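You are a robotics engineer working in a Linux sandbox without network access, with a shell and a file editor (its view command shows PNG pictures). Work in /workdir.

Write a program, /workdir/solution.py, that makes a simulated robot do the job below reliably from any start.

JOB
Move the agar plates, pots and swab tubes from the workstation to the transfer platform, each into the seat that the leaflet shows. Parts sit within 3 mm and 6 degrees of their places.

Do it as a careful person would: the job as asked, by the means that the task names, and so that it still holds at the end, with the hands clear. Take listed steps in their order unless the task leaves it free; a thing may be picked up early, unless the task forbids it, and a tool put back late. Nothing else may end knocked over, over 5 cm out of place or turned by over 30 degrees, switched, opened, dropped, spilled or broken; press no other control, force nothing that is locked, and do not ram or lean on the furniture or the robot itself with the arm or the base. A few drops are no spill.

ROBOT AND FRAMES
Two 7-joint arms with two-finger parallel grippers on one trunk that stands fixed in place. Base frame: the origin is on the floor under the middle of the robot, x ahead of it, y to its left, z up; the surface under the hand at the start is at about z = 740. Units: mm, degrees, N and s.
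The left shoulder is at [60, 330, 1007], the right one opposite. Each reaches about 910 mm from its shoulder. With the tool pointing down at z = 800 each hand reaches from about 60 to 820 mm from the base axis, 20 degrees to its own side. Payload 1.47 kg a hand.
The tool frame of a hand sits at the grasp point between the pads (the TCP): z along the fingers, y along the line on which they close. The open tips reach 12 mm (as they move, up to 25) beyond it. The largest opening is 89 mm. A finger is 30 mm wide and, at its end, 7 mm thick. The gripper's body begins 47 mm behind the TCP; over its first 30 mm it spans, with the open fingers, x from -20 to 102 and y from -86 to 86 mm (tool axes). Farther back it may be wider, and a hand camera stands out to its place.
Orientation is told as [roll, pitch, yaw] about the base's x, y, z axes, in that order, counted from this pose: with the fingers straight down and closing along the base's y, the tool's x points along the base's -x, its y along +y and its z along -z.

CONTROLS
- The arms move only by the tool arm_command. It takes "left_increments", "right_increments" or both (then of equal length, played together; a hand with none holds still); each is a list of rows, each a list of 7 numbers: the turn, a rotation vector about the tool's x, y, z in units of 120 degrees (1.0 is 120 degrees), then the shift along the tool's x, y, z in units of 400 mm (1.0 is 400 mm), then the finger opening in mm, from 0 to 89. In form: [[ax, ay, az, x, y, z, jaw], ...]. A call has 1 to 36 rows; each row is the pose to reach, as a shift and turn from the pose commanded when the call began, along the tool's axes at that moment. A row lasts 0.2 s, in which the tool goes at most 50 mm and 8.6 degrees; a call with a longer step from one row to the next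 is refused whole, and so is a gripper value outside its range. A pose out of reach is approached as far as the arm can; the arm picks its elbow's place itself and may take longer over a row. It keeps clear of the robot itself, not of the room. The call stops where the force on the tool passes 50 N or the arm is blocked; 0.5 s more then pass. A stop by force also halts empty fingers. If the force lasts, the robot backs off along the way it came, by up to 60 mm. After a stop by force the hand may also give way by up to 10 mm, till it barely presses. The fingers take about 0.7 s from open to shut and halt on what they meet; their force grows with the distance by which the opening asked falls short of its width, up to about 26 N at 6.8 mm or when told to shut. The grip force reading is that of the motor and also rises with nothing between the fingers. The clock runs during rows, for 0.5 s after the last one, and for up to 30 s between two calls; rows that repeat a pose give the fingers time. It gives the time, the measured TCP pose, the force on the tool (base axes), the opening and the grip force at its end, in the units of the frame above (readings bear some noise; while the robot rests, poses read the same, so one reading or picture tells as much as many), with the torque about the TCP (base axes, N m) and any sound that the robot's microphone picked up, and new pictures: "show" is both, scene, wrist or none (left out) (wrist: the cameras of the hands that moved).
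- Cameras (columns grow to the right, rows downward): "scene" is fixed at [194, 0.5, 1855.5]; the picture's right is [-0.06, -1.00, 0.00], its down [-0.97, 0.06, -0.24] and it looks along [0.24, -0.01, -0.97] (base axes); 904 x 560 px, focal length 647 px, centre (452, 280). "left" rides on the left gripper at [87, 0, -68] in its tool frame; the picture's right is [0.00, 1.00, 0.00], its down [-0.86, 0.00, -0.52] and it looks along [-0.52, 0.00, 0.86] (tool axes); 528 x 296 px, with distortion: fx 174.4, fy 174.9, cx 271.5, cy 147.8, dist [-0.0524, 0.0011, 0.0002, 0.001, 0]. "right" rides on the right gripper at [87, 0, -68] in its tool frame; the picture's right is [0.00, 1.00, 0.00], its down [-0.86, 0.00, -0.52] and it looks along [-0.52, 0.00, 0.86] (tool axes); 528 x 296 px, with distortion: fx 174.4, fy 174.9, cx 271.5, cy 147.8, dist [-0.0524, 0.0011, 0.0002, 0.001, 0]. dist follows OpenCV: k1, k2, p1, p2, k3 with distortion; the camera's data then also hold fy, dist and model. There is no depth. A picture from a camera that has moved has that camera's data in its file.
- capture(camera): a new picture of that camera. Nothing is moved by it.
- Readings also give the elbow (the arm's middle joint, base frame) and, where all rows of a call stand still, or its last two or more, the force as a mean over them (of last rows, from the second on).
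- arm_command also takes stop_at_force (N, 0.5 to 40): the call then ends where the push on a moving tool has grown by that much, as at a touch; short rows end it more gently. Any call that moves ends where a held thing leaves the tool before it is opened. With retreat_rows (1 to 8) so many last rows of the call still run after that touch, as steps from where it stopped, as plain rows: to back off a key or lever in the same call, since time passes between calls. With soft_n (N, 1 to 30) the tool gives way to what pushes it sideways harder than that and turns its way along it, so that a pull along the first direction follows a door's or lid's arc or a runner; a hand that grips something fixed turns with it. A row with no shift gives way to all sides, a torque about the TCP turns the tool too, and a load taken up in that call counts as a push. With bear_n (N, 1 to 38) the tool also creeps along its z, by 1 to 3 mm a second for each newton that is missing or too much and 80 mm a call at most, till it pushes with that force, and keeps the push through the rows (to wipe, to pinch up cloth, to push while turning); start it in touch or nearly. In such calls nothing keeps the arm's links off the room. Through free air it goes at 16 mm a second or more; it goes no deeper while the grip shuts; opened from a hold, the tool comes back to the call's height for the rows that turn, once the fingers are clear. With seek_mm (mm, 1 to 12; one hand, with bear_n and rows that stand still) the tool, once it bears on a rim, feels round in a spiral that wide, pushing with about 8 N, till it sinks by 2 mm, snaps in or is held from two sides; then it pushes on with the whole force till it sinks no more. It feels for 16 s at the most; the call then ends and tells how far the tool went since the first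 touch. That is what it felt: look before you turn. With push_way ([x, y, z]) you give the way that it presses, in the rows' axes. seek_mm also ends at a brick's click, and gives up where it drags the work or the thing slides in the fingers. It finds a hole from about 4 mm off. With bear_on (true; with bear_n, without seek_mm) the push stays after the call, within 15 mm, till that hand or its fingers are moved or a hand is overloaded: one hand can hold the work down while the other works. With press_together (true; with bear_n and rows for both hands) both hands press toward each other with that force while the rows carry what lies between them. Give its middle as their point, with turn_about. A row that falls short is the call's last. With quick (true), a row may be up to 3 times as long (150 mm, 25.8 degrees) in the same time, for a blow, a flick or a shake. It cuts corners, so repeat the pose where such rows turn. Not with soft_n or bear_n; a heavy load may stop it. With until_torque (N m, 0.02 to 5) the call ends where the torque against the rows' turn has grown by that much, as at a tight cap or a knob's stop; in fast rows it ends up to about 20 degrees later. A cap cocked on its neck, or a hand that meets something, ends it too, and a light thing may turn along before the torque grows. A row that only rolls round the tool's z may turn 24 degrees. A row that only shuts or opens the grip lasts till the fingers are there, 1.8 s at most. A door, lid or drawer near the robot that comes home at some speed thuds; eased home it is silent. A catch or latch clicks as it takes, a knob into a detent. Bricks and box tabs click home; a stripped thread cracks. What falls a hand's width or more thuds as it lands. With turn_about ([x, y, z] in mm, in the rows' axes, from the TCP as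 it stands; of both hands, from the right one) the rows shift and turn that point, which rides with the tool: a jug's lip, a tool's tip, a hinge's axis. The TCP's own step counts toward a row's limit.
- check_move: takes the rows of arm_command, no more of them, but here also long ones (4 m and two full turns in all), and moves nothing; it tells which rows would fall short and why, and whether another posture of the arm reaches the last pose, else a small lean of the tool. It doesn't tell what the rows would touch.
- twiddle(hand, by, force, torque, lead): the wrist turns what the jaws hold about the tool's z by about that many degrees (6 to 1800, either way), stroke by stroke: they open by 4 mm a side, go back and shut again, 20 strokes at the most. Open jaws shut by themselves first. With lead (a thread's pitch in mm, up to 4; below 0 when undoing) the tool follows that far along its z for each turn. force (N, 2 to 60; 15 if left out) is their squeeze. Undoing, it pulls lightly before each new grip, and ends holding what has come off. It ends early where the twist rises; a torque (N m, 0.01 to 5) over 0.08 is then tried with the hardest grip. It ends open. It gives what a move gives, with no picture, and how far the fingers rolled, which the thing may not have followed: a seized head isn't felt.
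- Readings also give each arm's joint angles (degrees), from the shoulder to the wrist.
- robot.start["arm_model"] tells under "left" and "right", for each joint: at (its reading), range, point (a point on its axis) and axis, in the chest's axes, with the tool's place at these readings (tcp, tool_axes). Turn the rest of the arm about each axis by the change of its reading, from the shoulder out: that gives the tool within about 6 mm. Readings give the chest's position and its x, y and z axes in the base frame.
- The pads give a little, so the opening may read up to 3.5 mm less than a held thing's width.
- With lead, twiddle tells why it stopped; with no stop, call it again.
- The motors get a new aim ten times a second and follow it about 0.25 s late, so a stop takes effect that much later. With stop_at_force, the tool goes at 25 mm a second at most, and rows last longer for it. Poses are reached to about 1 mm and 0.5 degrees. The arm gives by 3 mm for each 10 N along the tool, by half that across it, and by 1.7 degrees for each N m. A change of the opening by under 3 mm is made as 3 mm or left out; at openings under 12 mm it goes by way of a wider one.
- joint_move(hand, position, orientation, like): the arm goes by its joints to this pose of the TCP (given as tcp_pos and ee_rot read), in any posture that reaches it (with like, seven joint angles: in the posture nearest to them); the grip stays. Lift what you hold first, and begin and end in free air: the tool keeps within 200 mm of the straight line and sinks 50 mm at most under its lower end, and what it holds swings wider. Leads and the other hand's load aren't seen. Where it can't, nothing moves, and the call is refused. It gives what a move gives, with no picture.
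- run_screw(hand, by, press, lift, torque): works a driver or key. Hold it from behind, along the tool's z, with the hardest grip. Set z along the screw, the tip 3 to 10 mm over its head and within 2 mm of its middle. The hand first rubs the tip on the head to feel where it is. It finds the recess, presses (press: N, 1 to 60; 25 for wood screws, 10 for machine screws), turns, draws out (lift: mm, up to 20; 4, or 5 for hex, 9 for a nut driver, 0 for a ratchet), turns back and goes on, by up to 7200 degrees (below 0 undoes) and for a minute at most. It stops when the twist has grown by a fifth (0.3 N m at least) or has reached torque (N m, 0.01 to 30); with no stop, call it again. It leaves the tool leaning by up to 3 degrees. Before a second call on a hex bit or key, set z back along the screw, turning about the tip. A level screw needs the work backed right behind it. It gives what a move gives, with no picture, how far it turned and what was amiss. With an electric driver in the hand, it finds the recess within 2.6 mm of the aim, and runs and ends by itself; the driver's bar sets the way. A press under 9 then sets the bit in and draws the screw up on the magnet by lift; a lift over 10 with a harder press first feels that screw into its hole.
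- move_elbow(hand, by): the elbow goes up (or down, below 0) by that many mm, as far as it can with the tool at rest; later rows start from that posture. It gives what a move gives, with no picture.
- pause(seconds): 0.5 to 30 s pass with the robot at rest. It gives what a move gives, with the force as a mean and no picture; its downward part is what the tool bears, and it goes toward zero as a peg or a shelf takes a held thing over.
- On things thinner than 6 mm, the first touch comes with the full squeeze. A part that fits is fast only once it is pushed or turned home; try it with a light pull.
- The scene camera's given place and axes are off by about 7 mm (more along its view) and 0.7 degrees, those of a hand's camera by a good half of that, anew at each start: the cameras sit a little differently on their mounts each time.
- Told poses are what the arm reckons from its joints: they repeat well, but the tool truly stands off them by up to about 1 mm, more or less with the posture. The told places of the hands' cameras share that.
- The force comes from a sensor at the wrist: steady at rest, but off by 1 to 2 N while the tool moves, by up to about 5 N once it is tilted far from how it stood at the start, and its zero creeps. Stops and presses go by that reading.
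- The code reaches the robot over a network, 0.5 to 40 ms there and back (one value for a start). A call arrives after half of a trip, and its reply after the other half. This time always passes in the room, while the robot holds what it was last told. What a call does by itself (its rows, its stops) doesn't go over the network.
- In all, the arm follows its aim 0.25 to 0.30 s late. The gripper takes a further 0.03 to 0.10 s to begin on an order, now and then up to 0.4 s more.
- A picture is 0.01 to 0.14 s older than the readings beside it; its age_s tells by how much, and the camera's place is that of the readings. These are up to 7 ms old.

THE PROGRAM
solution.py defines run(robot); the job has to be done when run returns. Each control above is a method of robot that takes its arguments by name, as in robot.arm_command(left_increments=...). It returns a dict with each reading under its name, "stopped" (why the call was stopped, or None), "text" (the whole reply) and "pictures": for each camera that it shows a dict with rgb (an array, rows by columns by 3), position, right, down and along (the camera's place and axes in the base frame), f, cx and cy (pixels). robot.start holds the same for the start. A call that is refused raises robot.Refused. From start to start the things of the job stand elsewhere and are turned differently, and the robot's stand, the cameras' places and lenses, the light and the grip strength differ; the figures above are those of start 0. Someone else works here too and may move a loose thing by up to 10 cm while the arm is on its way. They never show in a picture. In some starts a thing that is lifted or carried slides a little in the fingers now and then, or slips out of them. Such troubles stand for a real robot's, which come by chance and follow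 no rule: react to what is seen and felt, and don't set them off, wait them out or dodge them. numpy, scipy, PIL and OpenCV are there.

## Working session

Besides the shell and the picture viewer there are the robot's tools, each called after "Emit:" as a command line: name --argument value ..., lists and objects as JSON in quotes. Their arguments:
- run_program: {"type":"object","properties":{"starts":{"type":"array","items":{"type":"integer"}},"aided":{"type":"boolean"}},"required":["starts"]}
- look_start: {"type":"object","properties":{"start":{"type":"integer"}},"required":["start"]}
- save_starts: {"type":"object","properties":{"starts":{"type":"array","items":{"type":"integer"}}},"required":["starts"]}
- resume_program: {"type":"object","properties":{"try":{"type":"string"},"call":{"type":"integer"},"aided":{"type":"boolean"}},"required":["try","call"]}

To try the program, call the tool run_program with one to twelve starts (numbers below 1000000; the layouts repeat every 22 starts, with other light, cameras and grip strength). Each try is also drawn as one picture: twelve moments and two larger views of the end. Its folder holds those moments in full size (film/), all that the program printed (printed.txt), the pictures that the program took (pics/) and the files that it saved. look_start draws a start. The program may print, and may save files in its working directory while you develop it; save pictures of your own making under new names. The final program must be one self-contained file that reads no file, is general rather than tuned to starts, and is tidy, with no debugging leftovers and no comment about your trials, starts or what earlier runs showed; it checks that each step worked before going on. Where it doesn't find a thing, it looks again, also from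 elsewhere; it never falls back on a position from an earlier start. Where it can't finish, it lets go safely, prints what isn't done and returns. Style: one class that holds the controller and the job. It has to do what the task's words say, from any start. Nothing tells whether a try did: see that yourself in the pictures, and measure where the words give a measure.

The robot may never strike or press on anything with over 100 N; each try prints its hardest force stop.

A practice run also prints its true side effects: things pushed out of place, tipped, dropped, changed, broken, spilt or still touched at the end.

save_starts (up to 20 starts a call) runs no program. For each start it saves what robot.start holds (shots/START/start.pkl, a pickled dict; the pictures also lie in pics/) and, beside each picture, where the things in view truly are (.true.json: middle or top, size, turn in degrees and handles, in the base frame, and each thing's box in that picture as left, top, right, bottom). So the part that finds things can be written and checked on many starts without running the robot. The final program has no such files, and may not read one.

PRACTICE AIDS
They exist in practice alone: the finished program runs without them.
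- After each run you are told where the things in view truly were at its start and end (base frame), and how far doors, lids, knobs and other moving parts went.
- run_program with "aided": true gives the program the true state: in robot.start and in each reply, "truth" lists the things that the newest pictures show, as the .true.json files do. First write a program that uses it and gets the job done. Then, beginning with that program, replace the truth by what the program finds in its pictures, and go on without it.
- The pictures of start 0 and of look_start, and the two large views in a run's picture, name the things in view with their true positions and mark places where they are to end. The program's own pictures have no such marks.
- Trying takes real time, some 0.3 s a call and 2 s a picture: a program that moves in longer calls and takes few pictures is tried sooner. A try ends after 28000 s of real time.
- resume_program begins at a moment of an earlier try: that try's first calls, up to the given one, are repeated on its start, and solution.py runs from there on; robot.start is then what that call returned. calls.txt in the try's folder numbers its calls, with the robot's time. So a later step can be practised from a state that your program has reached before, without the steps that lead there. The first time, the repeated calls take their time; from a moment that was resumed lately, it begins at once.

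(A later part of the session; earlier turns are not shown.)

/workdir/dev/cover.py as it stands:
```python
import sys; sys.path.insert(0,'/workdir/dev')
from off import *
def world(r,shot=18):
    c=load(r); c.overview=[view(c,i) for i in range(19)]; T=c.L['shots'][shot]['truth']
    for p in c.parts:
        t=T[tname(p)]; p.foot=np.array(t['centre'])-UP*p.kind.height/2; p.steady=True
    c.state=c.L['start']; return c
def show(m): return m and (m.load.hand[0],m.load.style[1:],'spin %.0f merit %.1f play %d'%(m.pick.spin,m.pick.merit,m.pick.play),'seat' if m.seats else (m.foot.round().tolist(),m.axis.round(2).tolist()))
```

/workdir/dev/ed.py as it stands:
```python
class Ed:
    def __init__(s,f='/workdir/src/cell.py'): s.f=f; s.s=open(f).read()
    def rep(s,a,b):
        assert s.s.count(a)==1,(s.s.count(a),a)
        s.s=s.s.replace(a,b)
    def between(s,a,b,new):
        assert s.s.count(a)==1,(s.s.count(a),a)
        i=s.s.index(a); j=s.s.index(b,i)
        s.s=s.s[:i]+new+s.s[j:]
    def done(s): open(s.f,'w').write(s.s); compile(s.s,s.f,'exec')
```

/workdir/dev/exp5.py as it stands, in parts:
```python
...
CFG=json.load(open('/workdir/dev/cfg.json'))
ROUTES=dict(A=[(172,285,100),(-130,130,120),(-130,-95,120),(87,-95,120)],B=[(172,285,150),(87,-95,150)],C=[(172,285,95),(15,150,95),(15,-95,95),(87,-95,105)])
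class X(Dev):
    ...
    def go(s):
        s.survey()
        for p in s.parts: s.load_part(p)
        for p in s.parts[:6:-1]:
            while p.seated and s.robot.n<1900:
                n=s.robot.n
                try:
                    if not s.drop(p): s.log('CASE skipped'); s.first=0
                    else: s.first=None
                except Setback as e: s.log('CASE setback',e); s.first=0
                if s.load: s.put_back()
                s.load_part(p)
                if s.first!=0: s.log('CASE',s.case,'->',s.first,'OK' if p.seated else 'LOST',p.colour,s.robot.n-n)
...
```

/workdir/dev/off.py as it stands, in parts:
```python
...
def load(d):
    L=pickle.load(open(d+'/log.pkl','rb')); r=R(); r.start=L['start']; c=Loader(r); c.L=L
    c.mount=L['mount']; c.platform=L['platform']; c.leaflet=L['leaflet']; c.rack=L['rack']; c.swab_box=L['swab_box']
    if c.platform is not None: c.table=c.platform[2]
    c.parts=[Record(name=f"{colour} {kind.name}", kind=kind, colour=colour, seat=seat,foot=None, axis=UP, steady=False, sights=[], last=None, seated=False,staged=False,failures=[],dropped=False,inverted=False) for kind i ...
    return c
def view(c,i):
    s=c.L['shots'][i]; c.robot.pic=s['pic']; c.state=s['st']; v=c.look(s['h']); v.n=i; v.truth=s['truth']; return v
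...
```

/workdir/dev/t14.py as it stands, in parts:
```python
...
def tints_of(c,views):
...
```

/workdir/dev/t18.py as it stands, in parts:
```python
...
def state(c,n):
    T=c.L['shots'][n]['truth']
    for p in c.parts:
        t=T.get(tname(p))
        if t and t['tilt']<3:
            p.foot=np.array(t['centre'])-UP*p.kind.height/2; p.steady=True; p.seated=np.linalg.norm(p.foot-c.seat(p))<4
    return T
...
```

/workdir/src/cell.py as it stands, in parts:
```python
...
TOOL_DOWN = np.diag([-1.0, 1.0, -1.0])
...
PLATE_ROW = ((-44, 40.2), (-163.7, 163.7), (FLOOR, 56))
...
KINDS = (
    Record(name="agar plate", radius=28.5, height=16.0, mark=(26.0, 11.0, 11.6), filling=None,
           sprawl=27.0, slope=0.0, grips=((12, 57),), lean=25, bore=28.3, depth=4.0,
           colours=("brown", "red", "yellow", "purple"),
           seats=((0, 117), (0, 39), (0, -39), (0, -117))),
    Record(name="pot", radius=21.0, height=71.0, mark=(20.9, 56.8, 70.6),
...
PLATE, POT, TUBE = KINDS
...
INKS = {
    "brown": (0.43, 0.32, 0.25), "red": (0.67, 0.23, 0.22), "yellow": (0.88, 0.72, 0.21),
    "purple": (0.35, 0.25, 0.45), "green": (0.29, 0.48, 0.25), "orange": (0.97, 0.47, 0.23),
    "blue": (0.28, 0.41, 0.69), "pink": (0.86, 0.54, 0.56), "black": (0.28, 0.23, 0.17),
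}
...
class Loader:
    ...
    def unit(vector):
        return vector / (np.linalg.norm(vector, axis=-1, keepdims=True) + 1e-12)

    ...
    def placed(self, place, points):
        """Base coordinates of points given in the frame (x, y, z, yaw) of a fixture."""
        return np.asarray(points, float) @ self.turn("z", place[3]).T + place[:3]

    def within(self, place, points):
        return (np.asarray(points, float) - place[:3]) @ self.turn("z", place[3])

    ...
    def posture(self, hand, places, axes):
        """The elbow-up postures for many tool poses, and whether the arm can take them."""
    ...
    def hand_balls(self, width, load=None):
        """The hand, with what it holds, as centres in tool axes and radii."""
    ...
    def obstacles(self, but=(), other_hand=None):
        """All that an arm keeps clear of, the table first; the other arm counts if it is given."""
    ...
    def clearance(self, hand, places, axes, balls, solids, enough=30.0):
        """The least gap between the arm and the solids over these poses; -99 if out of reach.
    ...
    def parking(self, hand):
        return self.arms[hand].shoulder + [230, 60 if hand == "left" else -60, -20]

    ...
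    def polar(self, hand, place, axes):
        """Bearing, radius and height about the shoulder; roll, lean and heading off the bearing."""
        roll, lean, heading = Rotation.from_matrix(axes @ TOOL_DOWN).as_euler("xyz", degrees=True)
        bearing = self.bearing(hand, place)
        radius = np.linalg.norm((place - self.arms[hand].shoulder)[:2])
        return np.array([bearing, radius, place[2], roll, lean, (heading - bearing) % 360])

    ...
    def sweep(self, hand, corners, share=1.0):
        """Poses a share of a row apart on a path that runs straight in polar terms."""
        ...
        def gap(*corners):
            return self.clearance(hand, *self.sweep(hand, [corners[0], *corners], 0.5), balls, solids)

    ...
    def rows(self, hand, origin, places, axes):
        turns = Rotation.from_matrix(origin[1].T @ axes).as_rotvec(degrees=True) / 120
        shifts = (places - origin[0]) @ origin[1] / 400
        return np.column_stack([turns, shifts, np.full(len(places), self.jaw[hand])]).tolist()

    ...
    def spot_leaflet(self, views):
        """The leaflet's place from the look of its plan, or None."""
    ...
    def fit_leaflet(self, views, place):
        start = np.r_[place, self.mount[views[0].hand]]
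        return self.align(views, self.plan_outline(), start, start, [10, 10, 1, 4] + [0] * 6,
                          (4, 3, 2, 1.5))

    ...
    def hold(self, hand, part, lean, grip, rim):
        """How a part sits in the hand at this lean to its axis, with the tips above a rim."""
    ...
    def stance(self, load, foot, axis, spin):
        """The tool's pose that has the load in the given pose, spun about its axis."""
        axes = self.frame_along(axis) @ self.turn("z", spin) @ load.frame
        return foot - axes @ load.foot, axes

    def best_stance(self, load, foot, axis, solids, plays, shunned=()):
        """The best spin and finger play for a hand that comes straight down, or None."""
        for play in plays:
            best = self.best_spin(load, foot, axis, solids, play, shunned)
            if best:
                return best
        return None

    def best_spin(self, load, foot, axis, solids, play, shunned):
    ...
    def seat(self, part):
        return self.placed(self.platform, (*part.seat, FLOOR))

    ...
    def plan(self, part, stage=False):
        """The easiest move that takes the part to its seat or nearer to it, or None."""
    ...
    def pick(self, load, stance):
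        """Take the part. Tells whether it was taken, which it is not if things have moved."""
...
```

```bash
cd /workdir/dev; cat > t28.py <<'E'
from off import *
import glob
exec(open('t14.py').read().split('ALL={}')[0])
def sc(c,views):
    out=[]
    for kind,t in zip(KINDS,tints_of(c,views)):
        u=c.unit((t-t.mean(0)).ravel()); M=[]
        for order in permutations(kind.colours):
            p=np.array([INKS[k] for k in order]); M.append((c.unit((p-p.mean(0)).ravel())@u,order))
        (s,_),(b,o)=sorted(M)[-2:]; out+=[b if o==kind.colours else -b,s,np.linalg.norm(t-t.mean(0))]
    return out
R=[]
for d in sorted(sum((glob.glob('/workdir/runs/'+p) for p in sys.argv[1].split(',')),[])):
    if d.endswith('85'): continue
    c=load(d); vs=[view(c,i) for i in range(1,7)]; c.leaflet=c.spot_leaflet(vs[:5]); a=sc(c,vs); f=c.fit_leaflet(vs[5:],c.leaflet); mv=(f.place-c.leaflet).round(1); c.leaflet=f.place; b=sc(c,vs); R.append(b+[f.share])
    if min(a[::3]+b[::3])<0.93 or f.share<0.6: print(d[-7:],np.round(a,2),mv,np.round(b,2),round(f.share,2))
print(np.percentile(R,[0,50,100],axis=0).round(2))
E
python t28.py '025*,024*,021*,020*,019*'
```

```text
start66 [ 1.    0.86  0.59  1.    0.61  0.62 -0.86  0.74  0.23] [-3.7 -2.1 -0.9  0.7] [1.   0.86 0.59 1.   0.62 0.68 0.98 0.89 0.55] 0.64
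[[0.98 0.83 0.47 0.97 0.56 0.55 0.97 0.81 0.39 0.64]
 [1.   0.86 0.62 0.99 0.61 0.69 0.98 0.88 0.59 0.74]
 [1.   0.87 0.73 1.   0.65 0.81 1.   0.91 0.73 0.84]]
```

```bash
cd /workdir/dev; cat > e8.py <<'E'
from ed import Ed
e=Ed()
e.rep("if best < 0.8 or 1 - second","if best < 0.93 or 1 - second")
e.rep('''                          (4, 3, 2, 1.5))

''','''                          (5, 4, 3, 2, 1.5))

''')
e.between('''        # Between places at the back, a load goes round''','''    def rows(self, hand, origin''','''        for crossing in self.crossings(hand, start, goal, load):
            for margin, plumb, rise in product((24, 12), (False, True), (0, 20, 40, 60, 85, 120, 200)):
                a, b = (above(end, lowest + rise, margin) for end in (0, 1))
                if a is None or b is None:
                    continue
                inner = np.array([a, b])
                if crossing is not None:
                    inner = a + (b - a) * np.array([[0.35], [0.85]])
                    inner[:, :2] = crossing
                inner[:, 3:5] *= not plumb
                corners = [a, b] if np.array_equal(inner, [a, b]) else [a, *inner, b]
                if gap(*corners) > margin:
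                    return [start, *corners, goal]
        return None

    def crossings(self, hand, start, goal, load):
        """Ways across, best first: the bearings and radii of two points on each, or None if direct.

        Between places at the back, a load keeps to a lane where it could be got at if it fell.
        """
        ends = self.sweep(hand, [start, start, goal])[0][[0, -1]]
        if load and self.within(self.platform, ends)[:, 0].min() > PLATE_ROW[0][1]:
            sides = np.clip(self.within(self.platform, ends)[:, 1], -150, 150)
            for lane in load.part.kind.lanes:
                yield [self.polar(hand, self.placed(self.platform, (lane, y, 0)), TOOL_DOWN)[:2]
                       for y in sides]
        yield None
        yield np.minimum([start[:2], goal[:2]], [np.inf, 480])

''')
e.rep('''    def route(self, hand, start, goal, balls, solids, loaded):''','''    def route(self, hand, start, goal, balls, solids, load):''')
e.rep('''            160 if unknown else 35 if loaded else 90)''','''            160 if unknown else 35 if load else 90)''')
e.rep('''        def above(end, height, margin):
            least''','''        @cache
        def above(which, height, margin):
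            end = (start, goal)[which]
            least''')
e.rep("from itertools import","from functools import cache\nfrom itertools import")
e.rep('''self.hand_balls(load.width, load), solids, True):''','''self.hand_balls(load.width, load), solids, load):''')
e.rep('''# slope is that of a lying one, and the seats run from left to right.''','''# slope is that of a lying one, the lanes are where it may be carried past the platform (their x), and
# the seats run from left to right.''')
e.rep('''           colours=("brown", "red", "yellow", "purple"),
''','''           lanes=(), colours=("brown", "red", "yellow", "purple"),
''')
e.rep('''depth=14.0,
''','''depth=14.0, lanes=(-150, -100),
''')
e.rep('''depth=27.8,
''','''depth=27.8, lanes=(-15, -150),
''')
e.done()
E
python e8.py; cat > t29.py <<'E'
from cover import *
import glob,cell_v3
class L(Loader):
    def route(s,*a):
        s.last=super().route(*a); return s.last
def cost(c,hand,cs):
    pl,ax=c.sweep(hand,[cs[0],*cs]); j=c.posture(hand,pl,ax).joints
    return len(pl),round((np.abs(np.diff(j[:,[0,4,6]],axis=0))@[0.3,1,0.25]+0.2).sum()/12,1)
for r in sys.argv[1].split(','):
    c=world('/workdir/runs/'+r); c.__class__=L; print(r,c.platform.round())
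    for p in c.parts:
        if p.kind is not PLATE:
            t=time.time(); m=c.plan(p); t=time.time()-t
            if m and m.seats and c.within(c.platform,p.foot)[0]>40:
                pts=[c.within(c.platform,c.sweep('right',[q,q])[0][0]).round().astype(int).tolist() for q in c.last[1:-1]]
                print('  ',p.name[:9],m.load.style[1],pts,cost(c,'right',c.last),'%.1fs'%t)
        p.foot=c.seat(p); p.seated=True
E
python t29.py 024_start75,024_start76,024_start77,024_start80
```

```text
024_start75 [ 557. -185.  740.    0.]
   orange po 15 [[147, 154, 171], [-150, 150, 172], [-150, 62, 173], [72, 93, 173]] (21, np.float64(1.7)) 1.0s
   green swa 25 [[167, 282, 208], [-15, 150, 208], [-15, -135, 208], [81, -135, 208]] (21, np.float64(2.4)) 0.6s
   black swa 35 [[166, 324, 182], [-15, 150, 190], [-15, -103, 201], [87, -103, 204]] (21, np.float64(8.2)) 0.6s
   pink swab 15 [[169, 238, 184], [-15, 150, 192], [-15, -56, 203], [84, -56, 206]] (18, np.float64(1.0)) 0.5s
024_start76 [ 606. -234.  740.   -0.]
   blue pot 15 [[62, 268, 151], [-150, 150, 166], [-150, -1, 187], [84, -1, 193]] (19, np.float64(1.0)) 0.9s
   orange po 15 [[152, 73, 171], [-150, 73, 172], [-150, 62, 173], [75, 95, 173]] (19, np.float64(1.4)) 1.5s
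   green swa 25 [[132, 263, 208], [-15, 150, 208], [-15, -135, 208], [81, -135, 208]] (21, np.float64(2.3)) 0.7s
   black swa 35 [[166, 325, 182], [-15, 150, 190], [-15, -87, 201], [88, -87, 204]] (24, np.float64(8.3)) 0.7s
   pink swab 25 [[167, 237, 183], [-15, 150, 191], [-15, -55, 202], [81, -55, 205]] (18, np.float64(1.2)) 0.6s
024_start77 [ 607. -285.  740.    0.]
   green swa 25 [[167, 283, 208], [-15, 150, 208], [-15, -134, 208], [81, -134, 208]] (21, np.float64(1.6)) 0.8s
   black swa 25 [[167, 327, 183], [-15, 150, 191], [-15, -95, 202], [81, -95, 205]] (21, np.float64(1.6)) 0.6s
   pink swab 25 [[166, 238, 183], [-15, 150, 191], [-15, -55, 202], [81, -55, 205]] (18, np.float64(1.1)) 0.8s
024_start80 [ 556. -134.  740.    0.]
   green pot 25 [[67, 363, 117], [-150, 150, 136], [-150, 125, 164], [64, 155, 172]] (19, np.float64(3.2)) 0.2s
   green swa 35 [[168, 281, 207], [-15, 150, 207], [-15, -143, 207], [88, -143, 207]] (21, np.float64(10.9)) 0.5s
   black swa 35 [[169, 324, 182], [-15, 150, 190], [-15, -87, 201], [86, -87, 204]] (23, np.float64(8.3)) 0.5s
   pink swab 25 [[170, 236, 183], [-15, 150, 191], [-15, -56, 202], [81, -56, 205]] (18, np.float64(1.2)) 0.4s
```

```bash
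cd /workdir/dev; cat > t30.py <<'E'
from cover import *
c=world('/workdir/runs/024_start80')
for p in c.parts:
    if p.kind is TUBE:
      so=c.obstacles([p.name],c.parking('left'))
      for lean in (15,25,35,45):
        l=c.hold('right',p,lean,p.kind.grips[0],6); rows=[]
        for foot,play in ((p.foot,18),(c.seat(p),8)):
            out=[]
            for sp in range(0,360,10):
                pl,ax=c.stance(l,foot,UP,sp); arm=c.posture('right',pl[None],ax[None])
                if not arm.ok[0]: continue
                g=c.clearance('right',pl+np.outer([6,20,45,90],UP),np.array([ax]*4),c.hand_balls(l.width+play),so,8)
                if g>3: out.append(f'{sp}:{g:.0f}/{arm.twist[0]:.0f}')
            rows.append(' '.join(out[::2]))
        print(p.colour,lean,'|',rows[0],'|',rows[1])
    p.foot=c.seat(p); p.seated=True
E
python t30.py
```

```text
green 15 |  | 30:8/5 50:8/10 70:8/13 90:8/16 110:8/18 130:8/18 150:8/14 170:8/7 190:8/2 210:8/11 230:8/16 250:8/18 270:8/17 290:8/15 310:8/12 330:8/8
green 25 |  | 40:8/12 60:8/18 80:8/23 100:8/28 120:8/32 140:8/33 160:8/27 180:8/8 200:8/18 220:8/30 240:8/33 260:8/30 280:8/26 300:8/21 320:8/15
green 35 | 180:8/31 200:8/20 220:5/6 240:7/27 | 60:8/23 80:8/30 100:8/37 120:8/45 140:8/52 160:8/55 220:8/55 240:8/49 260:8/42 280:8/34 300:8/27
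green 45 | 170:8/48 190:8/50 250:5/51 | 70:8/33 90:8/41 110:8/51 130:8/63 230:8/72 250:8/58 270:8/47 290:8/37
black 15 |  | 30:8/5 50:7/9 70:8/13 90:8/16 110:8/18 130:7/18 150:8/15 170:8/9 190:8/0 210:8/9 230:8/15 250:8/18 270:8/18 290:8/16 310:8/13 330:8/9
black 25 |  | 50:6/14 70:8/19 90:8/25 110:8/29 130:7/32 150:8/32 170:8/23 190:8/0 210:6/23 230:5/32 250:8/32 270:8/29 290:8/24 310:6/19 330:6/13
black 35 | 210:8/9 230:8/13 | 70:8/25 90:8/32 110:8/40 130:6/47 150:8/53 170:8/53 220:4/55 240:5/50 260:7/43 280:7/36 300:5/29
black 45 | 190:8/43 210:8/23 230:8/30 250:8/43 | 80:8/35 100:8/44 120:8/54 140:6/67 260:3/54 280:3/43
pink 15 |  | 40:7/6 60:8/10 80:8/14 100:8/16 120:8/18 140:7/17 160:8/13 180:8/6 200:8/3 220:7/11 240:8/16 260:8/18 280:8/17 300:8/15 320:7/11 340:8/8
pink 25 | 190:8/15 210:8/2 230:8/11 | 60:8/15 80:8/21 100:8/26 120:8/30 140:7/32 160:8/30 180:8/17 200:8/8 220:5/26 240:8/32 260:8/31 280:8/28 300:8/23 320:5/17
pink 35 | 170:8/36 190:8/30 210:8/5 230:8/25 250:8/35 | 80:8/27 100:8/34 120:8/42 140:6/49 160:8/54 220:4/54 240:5/51 260:7/44 280:7/37 300:5/30
pink 45 | 160:8/50 180:8/56 260:8/52 | 90:8/38 110:8/47 130:6/58 150:8/71 270:7/50
```

```bash
cd /workdir/dev; cat > e9.py <<'E'
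from ed import Ed
e=Ed()
e.rep('''                    inner[:, :2] = crossing
''','''                    inner[:, :2] = crossing[:, :2]
                    inner[:, 2] = np.minimum(inner[:, 2], crossing[:, 2])
''')
e.between('''    def crossings(self, hand''','''    def rows(self, hand, origin''','''    def crossings(self, hand, start, goal, load):
        """Ways across, best first; None is the direct one.

        Each has two points, as bearing, radius and greatest height. Between places at the back, a
        load keeps low in a lane where it could be got at if it fell.
        """
        places, axes = (poses[[0, -1]] for poses in self.sweep(hand, [start, start, goal]))
        if load and self.within(self.platform, places)[:, 0].min() > PLATE_ROW[0][1]:
            sides = np.clip(self.within(self.platform, places)[:, 1], -150, 150)
            height = LANE_HEIGHT - (axes[1] @ load.foot)[2]
            for lane in load.part.kind.lanes:
                points = self.placed(self.platform, [(lane, y, height) for y in sides])
                yield np.array([self.polar(hand, point, TOOL_DOWN)[:3] for point in points])
        yield None
        yield np.array([(end[0], min(end[1], 480), np.inf) for end in (start, goal)])

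''')
e.rep('''# A plate that lies upside down''','''# How high the foot of a part is carried in its lane.
LANE_HEIGHT = 98.0

# A plate that lies upside down''')
e.rep('''    def best_stance(self, load, foot, axis, solids, plays, shunned=()):
        """The best spin and finger play for a hand that comes straight down, or None."""
        for play in plays:
            best = self.best_spin(load, foot, axis, solids, play, shunned)
''','''    def best_stance(self, load, foot, axis, solids, plays, shunned=(), after=None):
        """The best spin and finger play for a hand that comes straight down, or None.

        It stays away from shunned spins, and near the last joint's angle in a stance before it.
        """
        for play in plays:
            best = self.best_spin(load, foot, axis, solids, play, shunned, after)
''')
e.rep("solids, play, shunned):","solids, play, shunned, after):")
e.rep('''        for spin in shunned:
''','''        if after is not None:
            ease -= np.abs(arm.joints[:, 6] - after) / 40
        for spin in shunned:
''')
e.rep('''                              axes=axes[i])
''','''                              axes=axes[i], roll=arm.joints[i, 6])
''')
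e.rep("put = pick and self.best_stance(load, foot, axis, solids, (8,))","put = pick and self.best_stance(load, foot, axis, solids, (8,), after=pick.roll)")
e.rep('''        stance = self.best_stance(load, foot, axis, solids, (14, 8))
''','''        stance = self.best_stance(load, foot, axis, solids, (14, 8),
                                  after=self.state[hand + "_joint angles"][6])
''')
e.done()
E
python e9.py; python t29.py 024_start75,024_start80 | sed 's/np.float64//'
```

```text
024_start75 [ 557. -185.  740.    0.]
   orange po 15 [[147, 154, 171], [-150, 150, 172], [-150, 62, 173], [72, 93, 173]] (21, (1.7)) 1.1s
   green swa 25 [[167, 282, 208], [-15, 150, 186], [-15, -135, 186], [81, -135, 208]] (21, (2.5)) 0.6s
   black swa 35 [[166, 324, 182], [-15, 150, 185], [-15, -103, 185], [87, -103, 204]] (21, (8.3)) 0.7s
   pink swab 15 [[169, 238, 184], [-15, 150, 187], [-15, -56, 187], [84, -56, 206]] (18, (1.0)) 0.5s
024_start80 [ 556. -134.  740.    0.]
   green pot 25 [[67, 363, 117], [-150, 150, 136], [-150, 125, 164], [64, 155, 172]] (19, (3.2)) 0.2s
   green swa 35 [[168, 281, 207], [-15, 150, 185], [-15, -132, 185], [80, -132, 207]] (21, (6.3)) 0.6s
   black swa 35 [[169, 324, 182], [-15, 150, 185], [-15, -94, 185], [79, -94, 204]] (21, (6.9)) 0.5s
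   pink swab 25 [[170, 236, 183], [-15, 150, 186], [-15, -56, 186], [81, -56, 205]] (18, (1.3)) 0.5s
```

```bash
cd /workdir/dev; cat > t31.py <<'E'
exec(open('t29.py').read().split('for r in')[0])
for r in sys.argv[1].split(','):
    c=world('/workdir/runs/'+r); c.__class__=L
    for p in c.parts:
        if p.kind is TUBE:
            m=c.plan(p); cs=np.array(c.last); a,b=cs[1],cs[4]; out=[]
            for sh in ((0,0),(0,1),(.35,.85),(.7,1),(1,1)):
                q=cs.copy(); q[2:4,3:]=a[3:]+(b-a)[3:]*np.array(sh)[:,None]; out.append(cost(c,'right',list(q)))
            q=cs.copy(); q[2:4,4]*=0.5; out.append(cost(c,'right',list(q)))
            pl,ax=c.sweep('right',[cs[0],*cs]); j=c.posture('right',pl,ax).joints
            print(r[-2:],p.colour,m.load.style[1],a[5].round(),b[5].round(),str(out).replace('np.float64',''),j[:,5].min().round())
        p.foot=c.seat(p); p.seated=True
E
python t31.py 024_start75,024_start80,024_start76
```

```text
75 green 25 167.0 179.0 [(21, (3.7)), (21, (3.4)), (21, (2.5)), (21, (2.2)), (21, (2.2)), (21, (2.2))] 20.0
75 black 35 185.0 266.0 [(29, (8.4)), (22, (8.8)), (21, (8.3)), (21, (8.1)), (24, (7.7)), (21, (6.5))] 22.0
75 pink 15 180.0 181.0 [(18, (1.0)), (18, (1.0)), (18, (1.0)), (18, (1.0)), (18, (1.0)), (18, (1.0))] 36.0
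80 green 35 164.0 154.0 [(21, (5.1)), (21, (6.5)), (21, (6.3)), (21, (6.5)), (21, (6.5)), (21, (5.7))] 16.0
80 black 35 182.0 160.0 [(22, (7.0)), (21, (8.5)), (21, (6.9)), (21, (7.7)), (21, (7.7)), (21, (5.8))] 8.0
80 pink 25 177.0 176.0 [(18, (1.2)), (18, (1.3)), (18, (1.3)), (18, (1.3)), (18, (1.3)), (18, (1.3))] 20.0
76 green 25 172.0 173.0 [(21, (2.0)), (21, (1.9)), (21, (1.8)), (21, (1.7)), (21, (1.7)), (21, (1.8))] 22.0
76 black 35 179.0 160.0 [(21, (5.3)), (21, (7.4)), (21, (6.8)), (21, (7.4)), (21, (7.4)), (21, (5.2))] 8.0
76 pink 25 175.0 176.0 [(18, (1.4)), (18, (1.3)), (18, (1.2)), (18, (1.1)), (18, (1.1)), (18, (1.3))] 21.0
```

```bash
cd /workdir/dev; sed -i "s/C=\[(172,285,95),(15,150,95),(15,-95,95),(87,-95,105)\]/C=[(172,285,110),(-15,150,98),(-15,-135,98)]/; s/s.robot.n<1900/s.robot.n<1500/" exp5.py; echo '{"routes":"C"}' > cfg.json
```

```text
(no output)
```

Emit:
run_program --starts '[85,89,90,91]' --aided true

```text
start 85: the program ran to its end; ended at 2700 s after 1749 calls; force stops 0; side effects: tp swab pink on the floor; tp swab green on the floor; picture: runs/026_start85/film.png
truly, at the start (base frame, mm): brown agar plate middle [651.0, 162.0, 754.0], turned 95.0 degrees; red agar plate middle [321.0, 69.0, 748.0], turned -130.0 degrees; yellow agar plate middle [549.0, 404.0, 748.0], turned -116.0 degrees; purple agar plate middle [525.0, 264.0, 754.0], turned -27.0 degrees; green-capped pot middle [913.0, 166.0, 775.0], turned 34.0 degrees; orange-capped pot middle [788.0, 416.0, 775.0], turned -118.0 degrees; blue-capped pot middle [404.0, 278.0, 775.0], turned -156.0 degrees; pink-capped swab tube middle [729.0, 105.0, 788.0], turned -90.0 degrees; black-capped swab tube middle [729.0, 195.0, 788.0], turned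 -90.0 degrees; green-capped swab tube middle [729.0, 150.0, 788.0], turned -90.0 degrees
truly, at the end (base frame, mm): brown agar plate middle [556.0, -17.0, 800.0], turned 85.0 degrees; red agar plate middle [557.0, -97.0, 800.0], turned -170.0 degrees; yellow agar plate middle [556.0, -173.0, 800.0], turned 163.0 degrees; purple agar plate middle [557.0, -251.0, 800.0], turned -68.0 degrees; green-capped pot middle [643.0, -9.0, 827.0], turned 74.0 degrees; orange-capped pot middle [644.0, -72.0, 827.0], turned 162.0 degrees; blue-capped pot middle [645.0, -135.0, 827.0], turned 164.0 degrees

start 89: the program ran to its end; ended at 2345 s after 1554 calls; force stops 0; side effects: tp swab pink on the floor; picture: runs/026_start89/film.png
truly, at the start (base frame, mm): brown agar plate middle [620.0, 232.0, 754.0], turned 111.0 degrees; red agar plate middle [548.0, -39.0, 753.0], turned -133.0 degrees; yellow agar plate middle [782.0, 203.0, 752.0], turned -84.0 degrees; purple agar plate middle [612.0, 101.0, 754.0], turned 167.0 degrees; green-capped pot middle [716.0, -187.0, 775.0], turned -29.0 degrees; orange-capped pot middle [755.0, 312.0, 775.0], turned 71.0 degrees; blue-capped pot middle [524.0, 59.0, 781.0], turned -104.0 degrees; pink-capped swab tube middle [729.0, 5.0, 788.0], turned -90.0 degrees; black-capped swab tube middle [729.0, 95.0, 788.0], turned -90.0 degrees; green-capped swab tube middle [729.0, 50.0, 788.0], turned -90.0 degrees
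truly, at the end (base frame, mm): brown agar plate middle [557.0, -117.0, 800.0], turned 101.0 degrees; red agar plate middle [556.0, -196.0, 800.0], turned -132.0 degrees; yellow agar plate middle [557.0, -273.0, 800.0], turned 136.0 degrees; purple agar plate middle [556.0, -352.0, 800.0], turned 127.0 degrees; green-capped pot middle [643.0, -108.0, 827.0], turned -59.0 degrees; orange-capped pot middle [643.0, -171.0, 827.0], turned 0.0 degrees; blue-capped pot middle [643.0, -234.0, 827.0], turned -134.0 degrees; black-capped swab tube middle [544.0, -167.0, 815.0], turned -175.0 degrees; green-capped swab tube middle [643.0, -370.0, 834.0], turned -90.0 degrees; leaflet middle [880.0, -216.0, 873.0], turned -91.0 degrees; pen pot middle [909.0, -590.0, 789.0], turned -70.0 degrees

start 90: the program ran to its end; ended at 2102 s after 1505 calls; force stops 0; side effects: none; picture: runs/026_start90/film.png
truly, at the start (base frame, mm): brown agar plate middle [565.0, 96.0, 754.0], turned -26.0 degrees; red agar plate middle [821.0, 243.0, 748.0], turned -118.0 degrees; yellow agar plate middle [566.0, 254.0, 754.0], turned 31.0 degrees; purple agar plate middle [687.0, 274.0, 754.0], turned -95.0 degrees; green-capped pot middle [440.0, 281.0, 759.0], turned 96.0 degrees; orange-capped pot middle [412.0, 89.0, 775.0], turned -18.0 degrees; blue-capped pot middle [564.0, 395.0, 775.0], turned -145.0 degrees; pink-capped swab tube middle [729.0, 105.0, 788.0], turned -90.0 degrees; black-capped swab tube middle [729.0, 195.0, 788.0], turned -90.0 degrees; green-capped swab tube middle [729.0, 150.0, 788.0], turned -90.0 degrees
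truly, at the end (base frame, mm): brown agar plate middle [557.0, -19.0, 800.0], turned -25.0 degrees; red agar plate middle [557.0, -97.0, 800.0], turned -149.0 degrees; yellow agar plate middle [557.0, -173.0, 800.0], turned 4.0 degrees; purple agar plate middle [557.0, -251.0, 800.0], turned -176.0 degrees; green-capped pot middle [644.0, -8.0, 827.0], turned 117.0 degrees; orange-capped pot middle [645.0, -72.0, 827.0], turned -38.0 degrees; blue-capped pot middle [643.0, -135.0, 827.0], turned 141.0 degrees; pink-capped swab tube middle [489.0, -310.0, 747.0], turned 56.0 degrees; black-capped swab tube middle [632.0, 30.0, 747.0], turned 96.0 degrees; green-capped swab tube middle [643.0, -270.0, 834.0], turned -78.0 degrees; leaflet middle [874.0, -38.0, 873.0], turned -93.0 degrees; pen pot middle [909.0, -490.0, 789.0], turned -70.0 degrees

start 91: the program ran to its end; ended at 2399 s after 1509 calls; force stops 0; side effects: tp swab pink on the floor; tp swab black on the floor; picture: runs/026_start91/film.png
truly, at the start (base frame, mm): brown agar plate middle [686.0, -11.0, 754.0], turned -174.0 degrees; red agar plate middle [750.0, 115.0, 754.0], turned 86.0 degrees; yellow agar plate middle [568.0, 196.0, 753.0], turned 12.0 degrees; purple agar plate middle [593.0, 27.0, 754.0], turned 2.0 degrees; green-capped pot middle [653.0, 102.0, 781.0], turned 7.0 degrees; orange-capped pot middle [712.0, 288.0, 775.0], turned -178.0 degrees; blue-capped pot middle [656.0, -101.0, 775.0], turned 168.0 degrees; pink-capped swab tube middle [779.0, -45.0, 788.0], turned -90.0 degrees; black-capped swab tube middle [779.0, 45.0, 788.0], turned -90.0 degrees; green-capped swab tube middle [779.0, 0.0, 788.0], turned -90.0 degrees
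truly, at the end (base frame, mm): brown agar plate middle [607.0, -168.0, 800.0], turned 176.0 degrees; red agar plate middle [607.0, -247.0, 800.0], turned 33.0 degrees; yellow agar plate middle [607.0, -323.0, 800.0], turned -75.0 degrees; purple agar plate middle [608.0, -402.0, 800.0], turned -38.0 degrees; green-capped pot middle [694.0, -158.0, 827.0], turned 17.0 degrees; orange-capped pot middle [694.0, -223.0, 827.0], turned 112.0 degrees; blue-capped pot middle [695.0, -285.0, 827.0], turned 148.0 degrees; green-capped swab tube middle [694.0, -420.0, 834.0], turned -113.0 degrees; leaflet middle [852.0, -346.0, 873.0], turned -101.0 degrees
```

```bash
cd /workdir/runs; grep CASE 026_*/dev.txt | sed -E 's/^026_start(..)[^]]*\] CASE /\1 /; s/, /,/g; s/ C / /' | grep -v OK; grep -h CASE 026_*/dev.txt | grep OK | sed -E 's/.*-> //; s/, /,/g; s/ OK.*//' | tr '\n' ' '
```

```text
85 [-15,95,98] mv1 -> None LOST pink 350
85 [-15,59,98] mv1 -> None LOST black 350
85 [-15,117,98] mv1 -> None LOST green 351
89 [-15,9,98] mv0 -> None LOST pink 377
89 [-15,71,98] mv1 -> None LOST black 373
90 [-15,-86,98] mv1 -> [[-39,-200,0],[-39,-193,85]] LOST pink 297
90 [30,182,101] mv0 -> [[34,160,6],[119,168,8]] LOST black 222
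91 [-15,106,98] mv1 -> None LOST pink 374
91 [-15,-44,98] mv1 -> None LOST black 386
[[-197,-37,6],[-122,-77,8]] [[-16,-32,82],[-20,-117,73]] [[-8,155,56],[-8,155,141]] [[-18,30,76],[-21,-55,77]] [[-149,-122,6],[-233,-107,8]] [[-15,-2,56],[-15,-2,141]] [[-20,74,75],[-4,-9,76]] [[-64,-393,6],[-109,-321,8]] [[-26,-88,74],[12,-12,77]] [[-13,111,69],[-17,111,154]] [[-16,-80,56],[-16,-80,141]] [[8,209,9],[-5,156,74]] [[-331,-115,6],[-342,-31,8]] [[-127,-300,6],[-95,-221,8]] [[-16,-87,56],[-16,-87,141]] [[68,211,6],[68,211,91]] [[-125,79,6],[-152,-1,8]] [[-201,28,6],[-169,-51,8]] [[-221,34,6],[-147,-7,8]] 
```

```bash
cd /workdir/runs; f(){ grep -vE "straighten|insert|SEEK|PRESS" $1/dev.txt | grep -B${3:-14} -m1 "$2" | sed -E 's/^\[([0-9]+) [^]]*\]/\1/; s/swab tube//g; s/ +/ /g; s/np.float64//g' | cut -c1-135; }; f 026_start90 "LOST pink" 15; echo; f 026_start89 "LOST black" 6; echo;  f 026_start90 "LOST black" 12
```

```text
694 PLAN pink [ 521. -338. 740.] (('right', 15, (76, 15)), 'spin 211 merit 11.0 play 18', 'seat')
701 sight 109 pink : err [38.7 -9.8 35.4] tilt 0/89 steady n1
701 PLAN pink [ 528. -320. 740.] (('right', 15, (76, 15)), 'spin 280 merit 10.2 play 18', 'seat')
706 sight 110 pink : err [29.5 -4. 35.4] tilt 0/89 steady n1
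706 PLAN pink [ 518. -314. 740.] (('right', 15, (76, 15)), 'spin 280 merit 10.2 play 18', 'seat')
708 sight 111 pink : err [27.1 -3. 35.4] tilt 0/89 steady n1
710 sight 112 pink : MISSING
710 SETBACK the pink is not where it was
741 SEARCHED 117 pink : err [ 29.7 -20.7 35.3] tilt 5/89 ASKEW n5 [489.0, -310.0, 747.0]
741 PLAN pink [ 520. -334. 740.] (('right', 15, (76, 15)), 'spin 200 merit 10.9 play 18', 'seat')
748 sight 118 pink : err [ 40.5 -13. 35.4] tilt 0/89 steady n1
748 PLAN pink [ 530. -323. 740.] (('right', 25, (76, 15)), 'spin 100 merit 9.6 play 18', 'seat')
756 sight 119 pink : err [ 31.8 -26.1 35.4] tilt 0/89 steady n1
756 PLAN pink [ 521. -336. 740.] (('right', 15, (76, 15)), 'spin 180 merit 11.0 play 18', 'seat')
763 sight 120 pink : err [ 42. -20.8 35.4] tilt 0/89 steady n1
763 CASE C [-15, -86, 98] mv1 -> [[-39, -200, 0], [-39, -193, 85]] LOST pink 297

1121 sight 175 black : err [-0.6 0.1 0.2] tilt 0/0 steady n0
1305 SEARCHED 204 black : MISSING [544.0, -167.0, 815.0]
1305 SETBACK the black was not found
1474 REACH FAIL left [-20. 735. 928. 0. 35. 204.] [-21. 735. 928. 0. 35. 204.] [ 31. 36. -10. 87. -20. 28. 43.] the left hand did not g
1483 SEARCHED 232 black : MISSING [544.0, -167.0, 815.0]
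1483 SETBACK the black was not found
1483 CASE C [-15, 71, 98] mv1 -> None LOST black 373

876 sight 140 black : err [-0.5 1.1 -0.6] tilt 0/0 steady n5
878 sight 141 black : err [-0.2 1.5 -0.6] tilt 0/0 steady n5
886 CASE C [-15, -78, 98] mv0 -> [[-16, -80, 56], [-16, -80, 141]] OK black 51
886 PLAN black [ 643. -229. 792.] (('right', 0, (76, 15)), 'spin 70 merit 11.0 play 18', 'seat')
888 sight 143 black : err [-0.8 1. 0.4] tilt 0/0 steady n0
890 sight 144 black : err [-1.1 1. 0.4] tilt 0/0 steady n0
1006 SEARCHED 159 black : err [ 0.6 0. -0.2] tilt 89/89 steady n4 [632.0, 30.0, 747.0]
1006 PLAN black [590. 26. 746.] None
1006 SETBACK no way to take the black was found
1108 SEARCHED 174 black : err [ 0.4 -0.2 -0.2] tilt 89/89 steady n3 [632.0, 30.0, 747.0]
1108 PLAN black [590. 26. 746.] None
1108 SETBACK no way to take the black was found
1108 CASE C [30, 182, 101] mv0 -> [[34, 160, 6], [119, 168, 8]] LOST black 222
```

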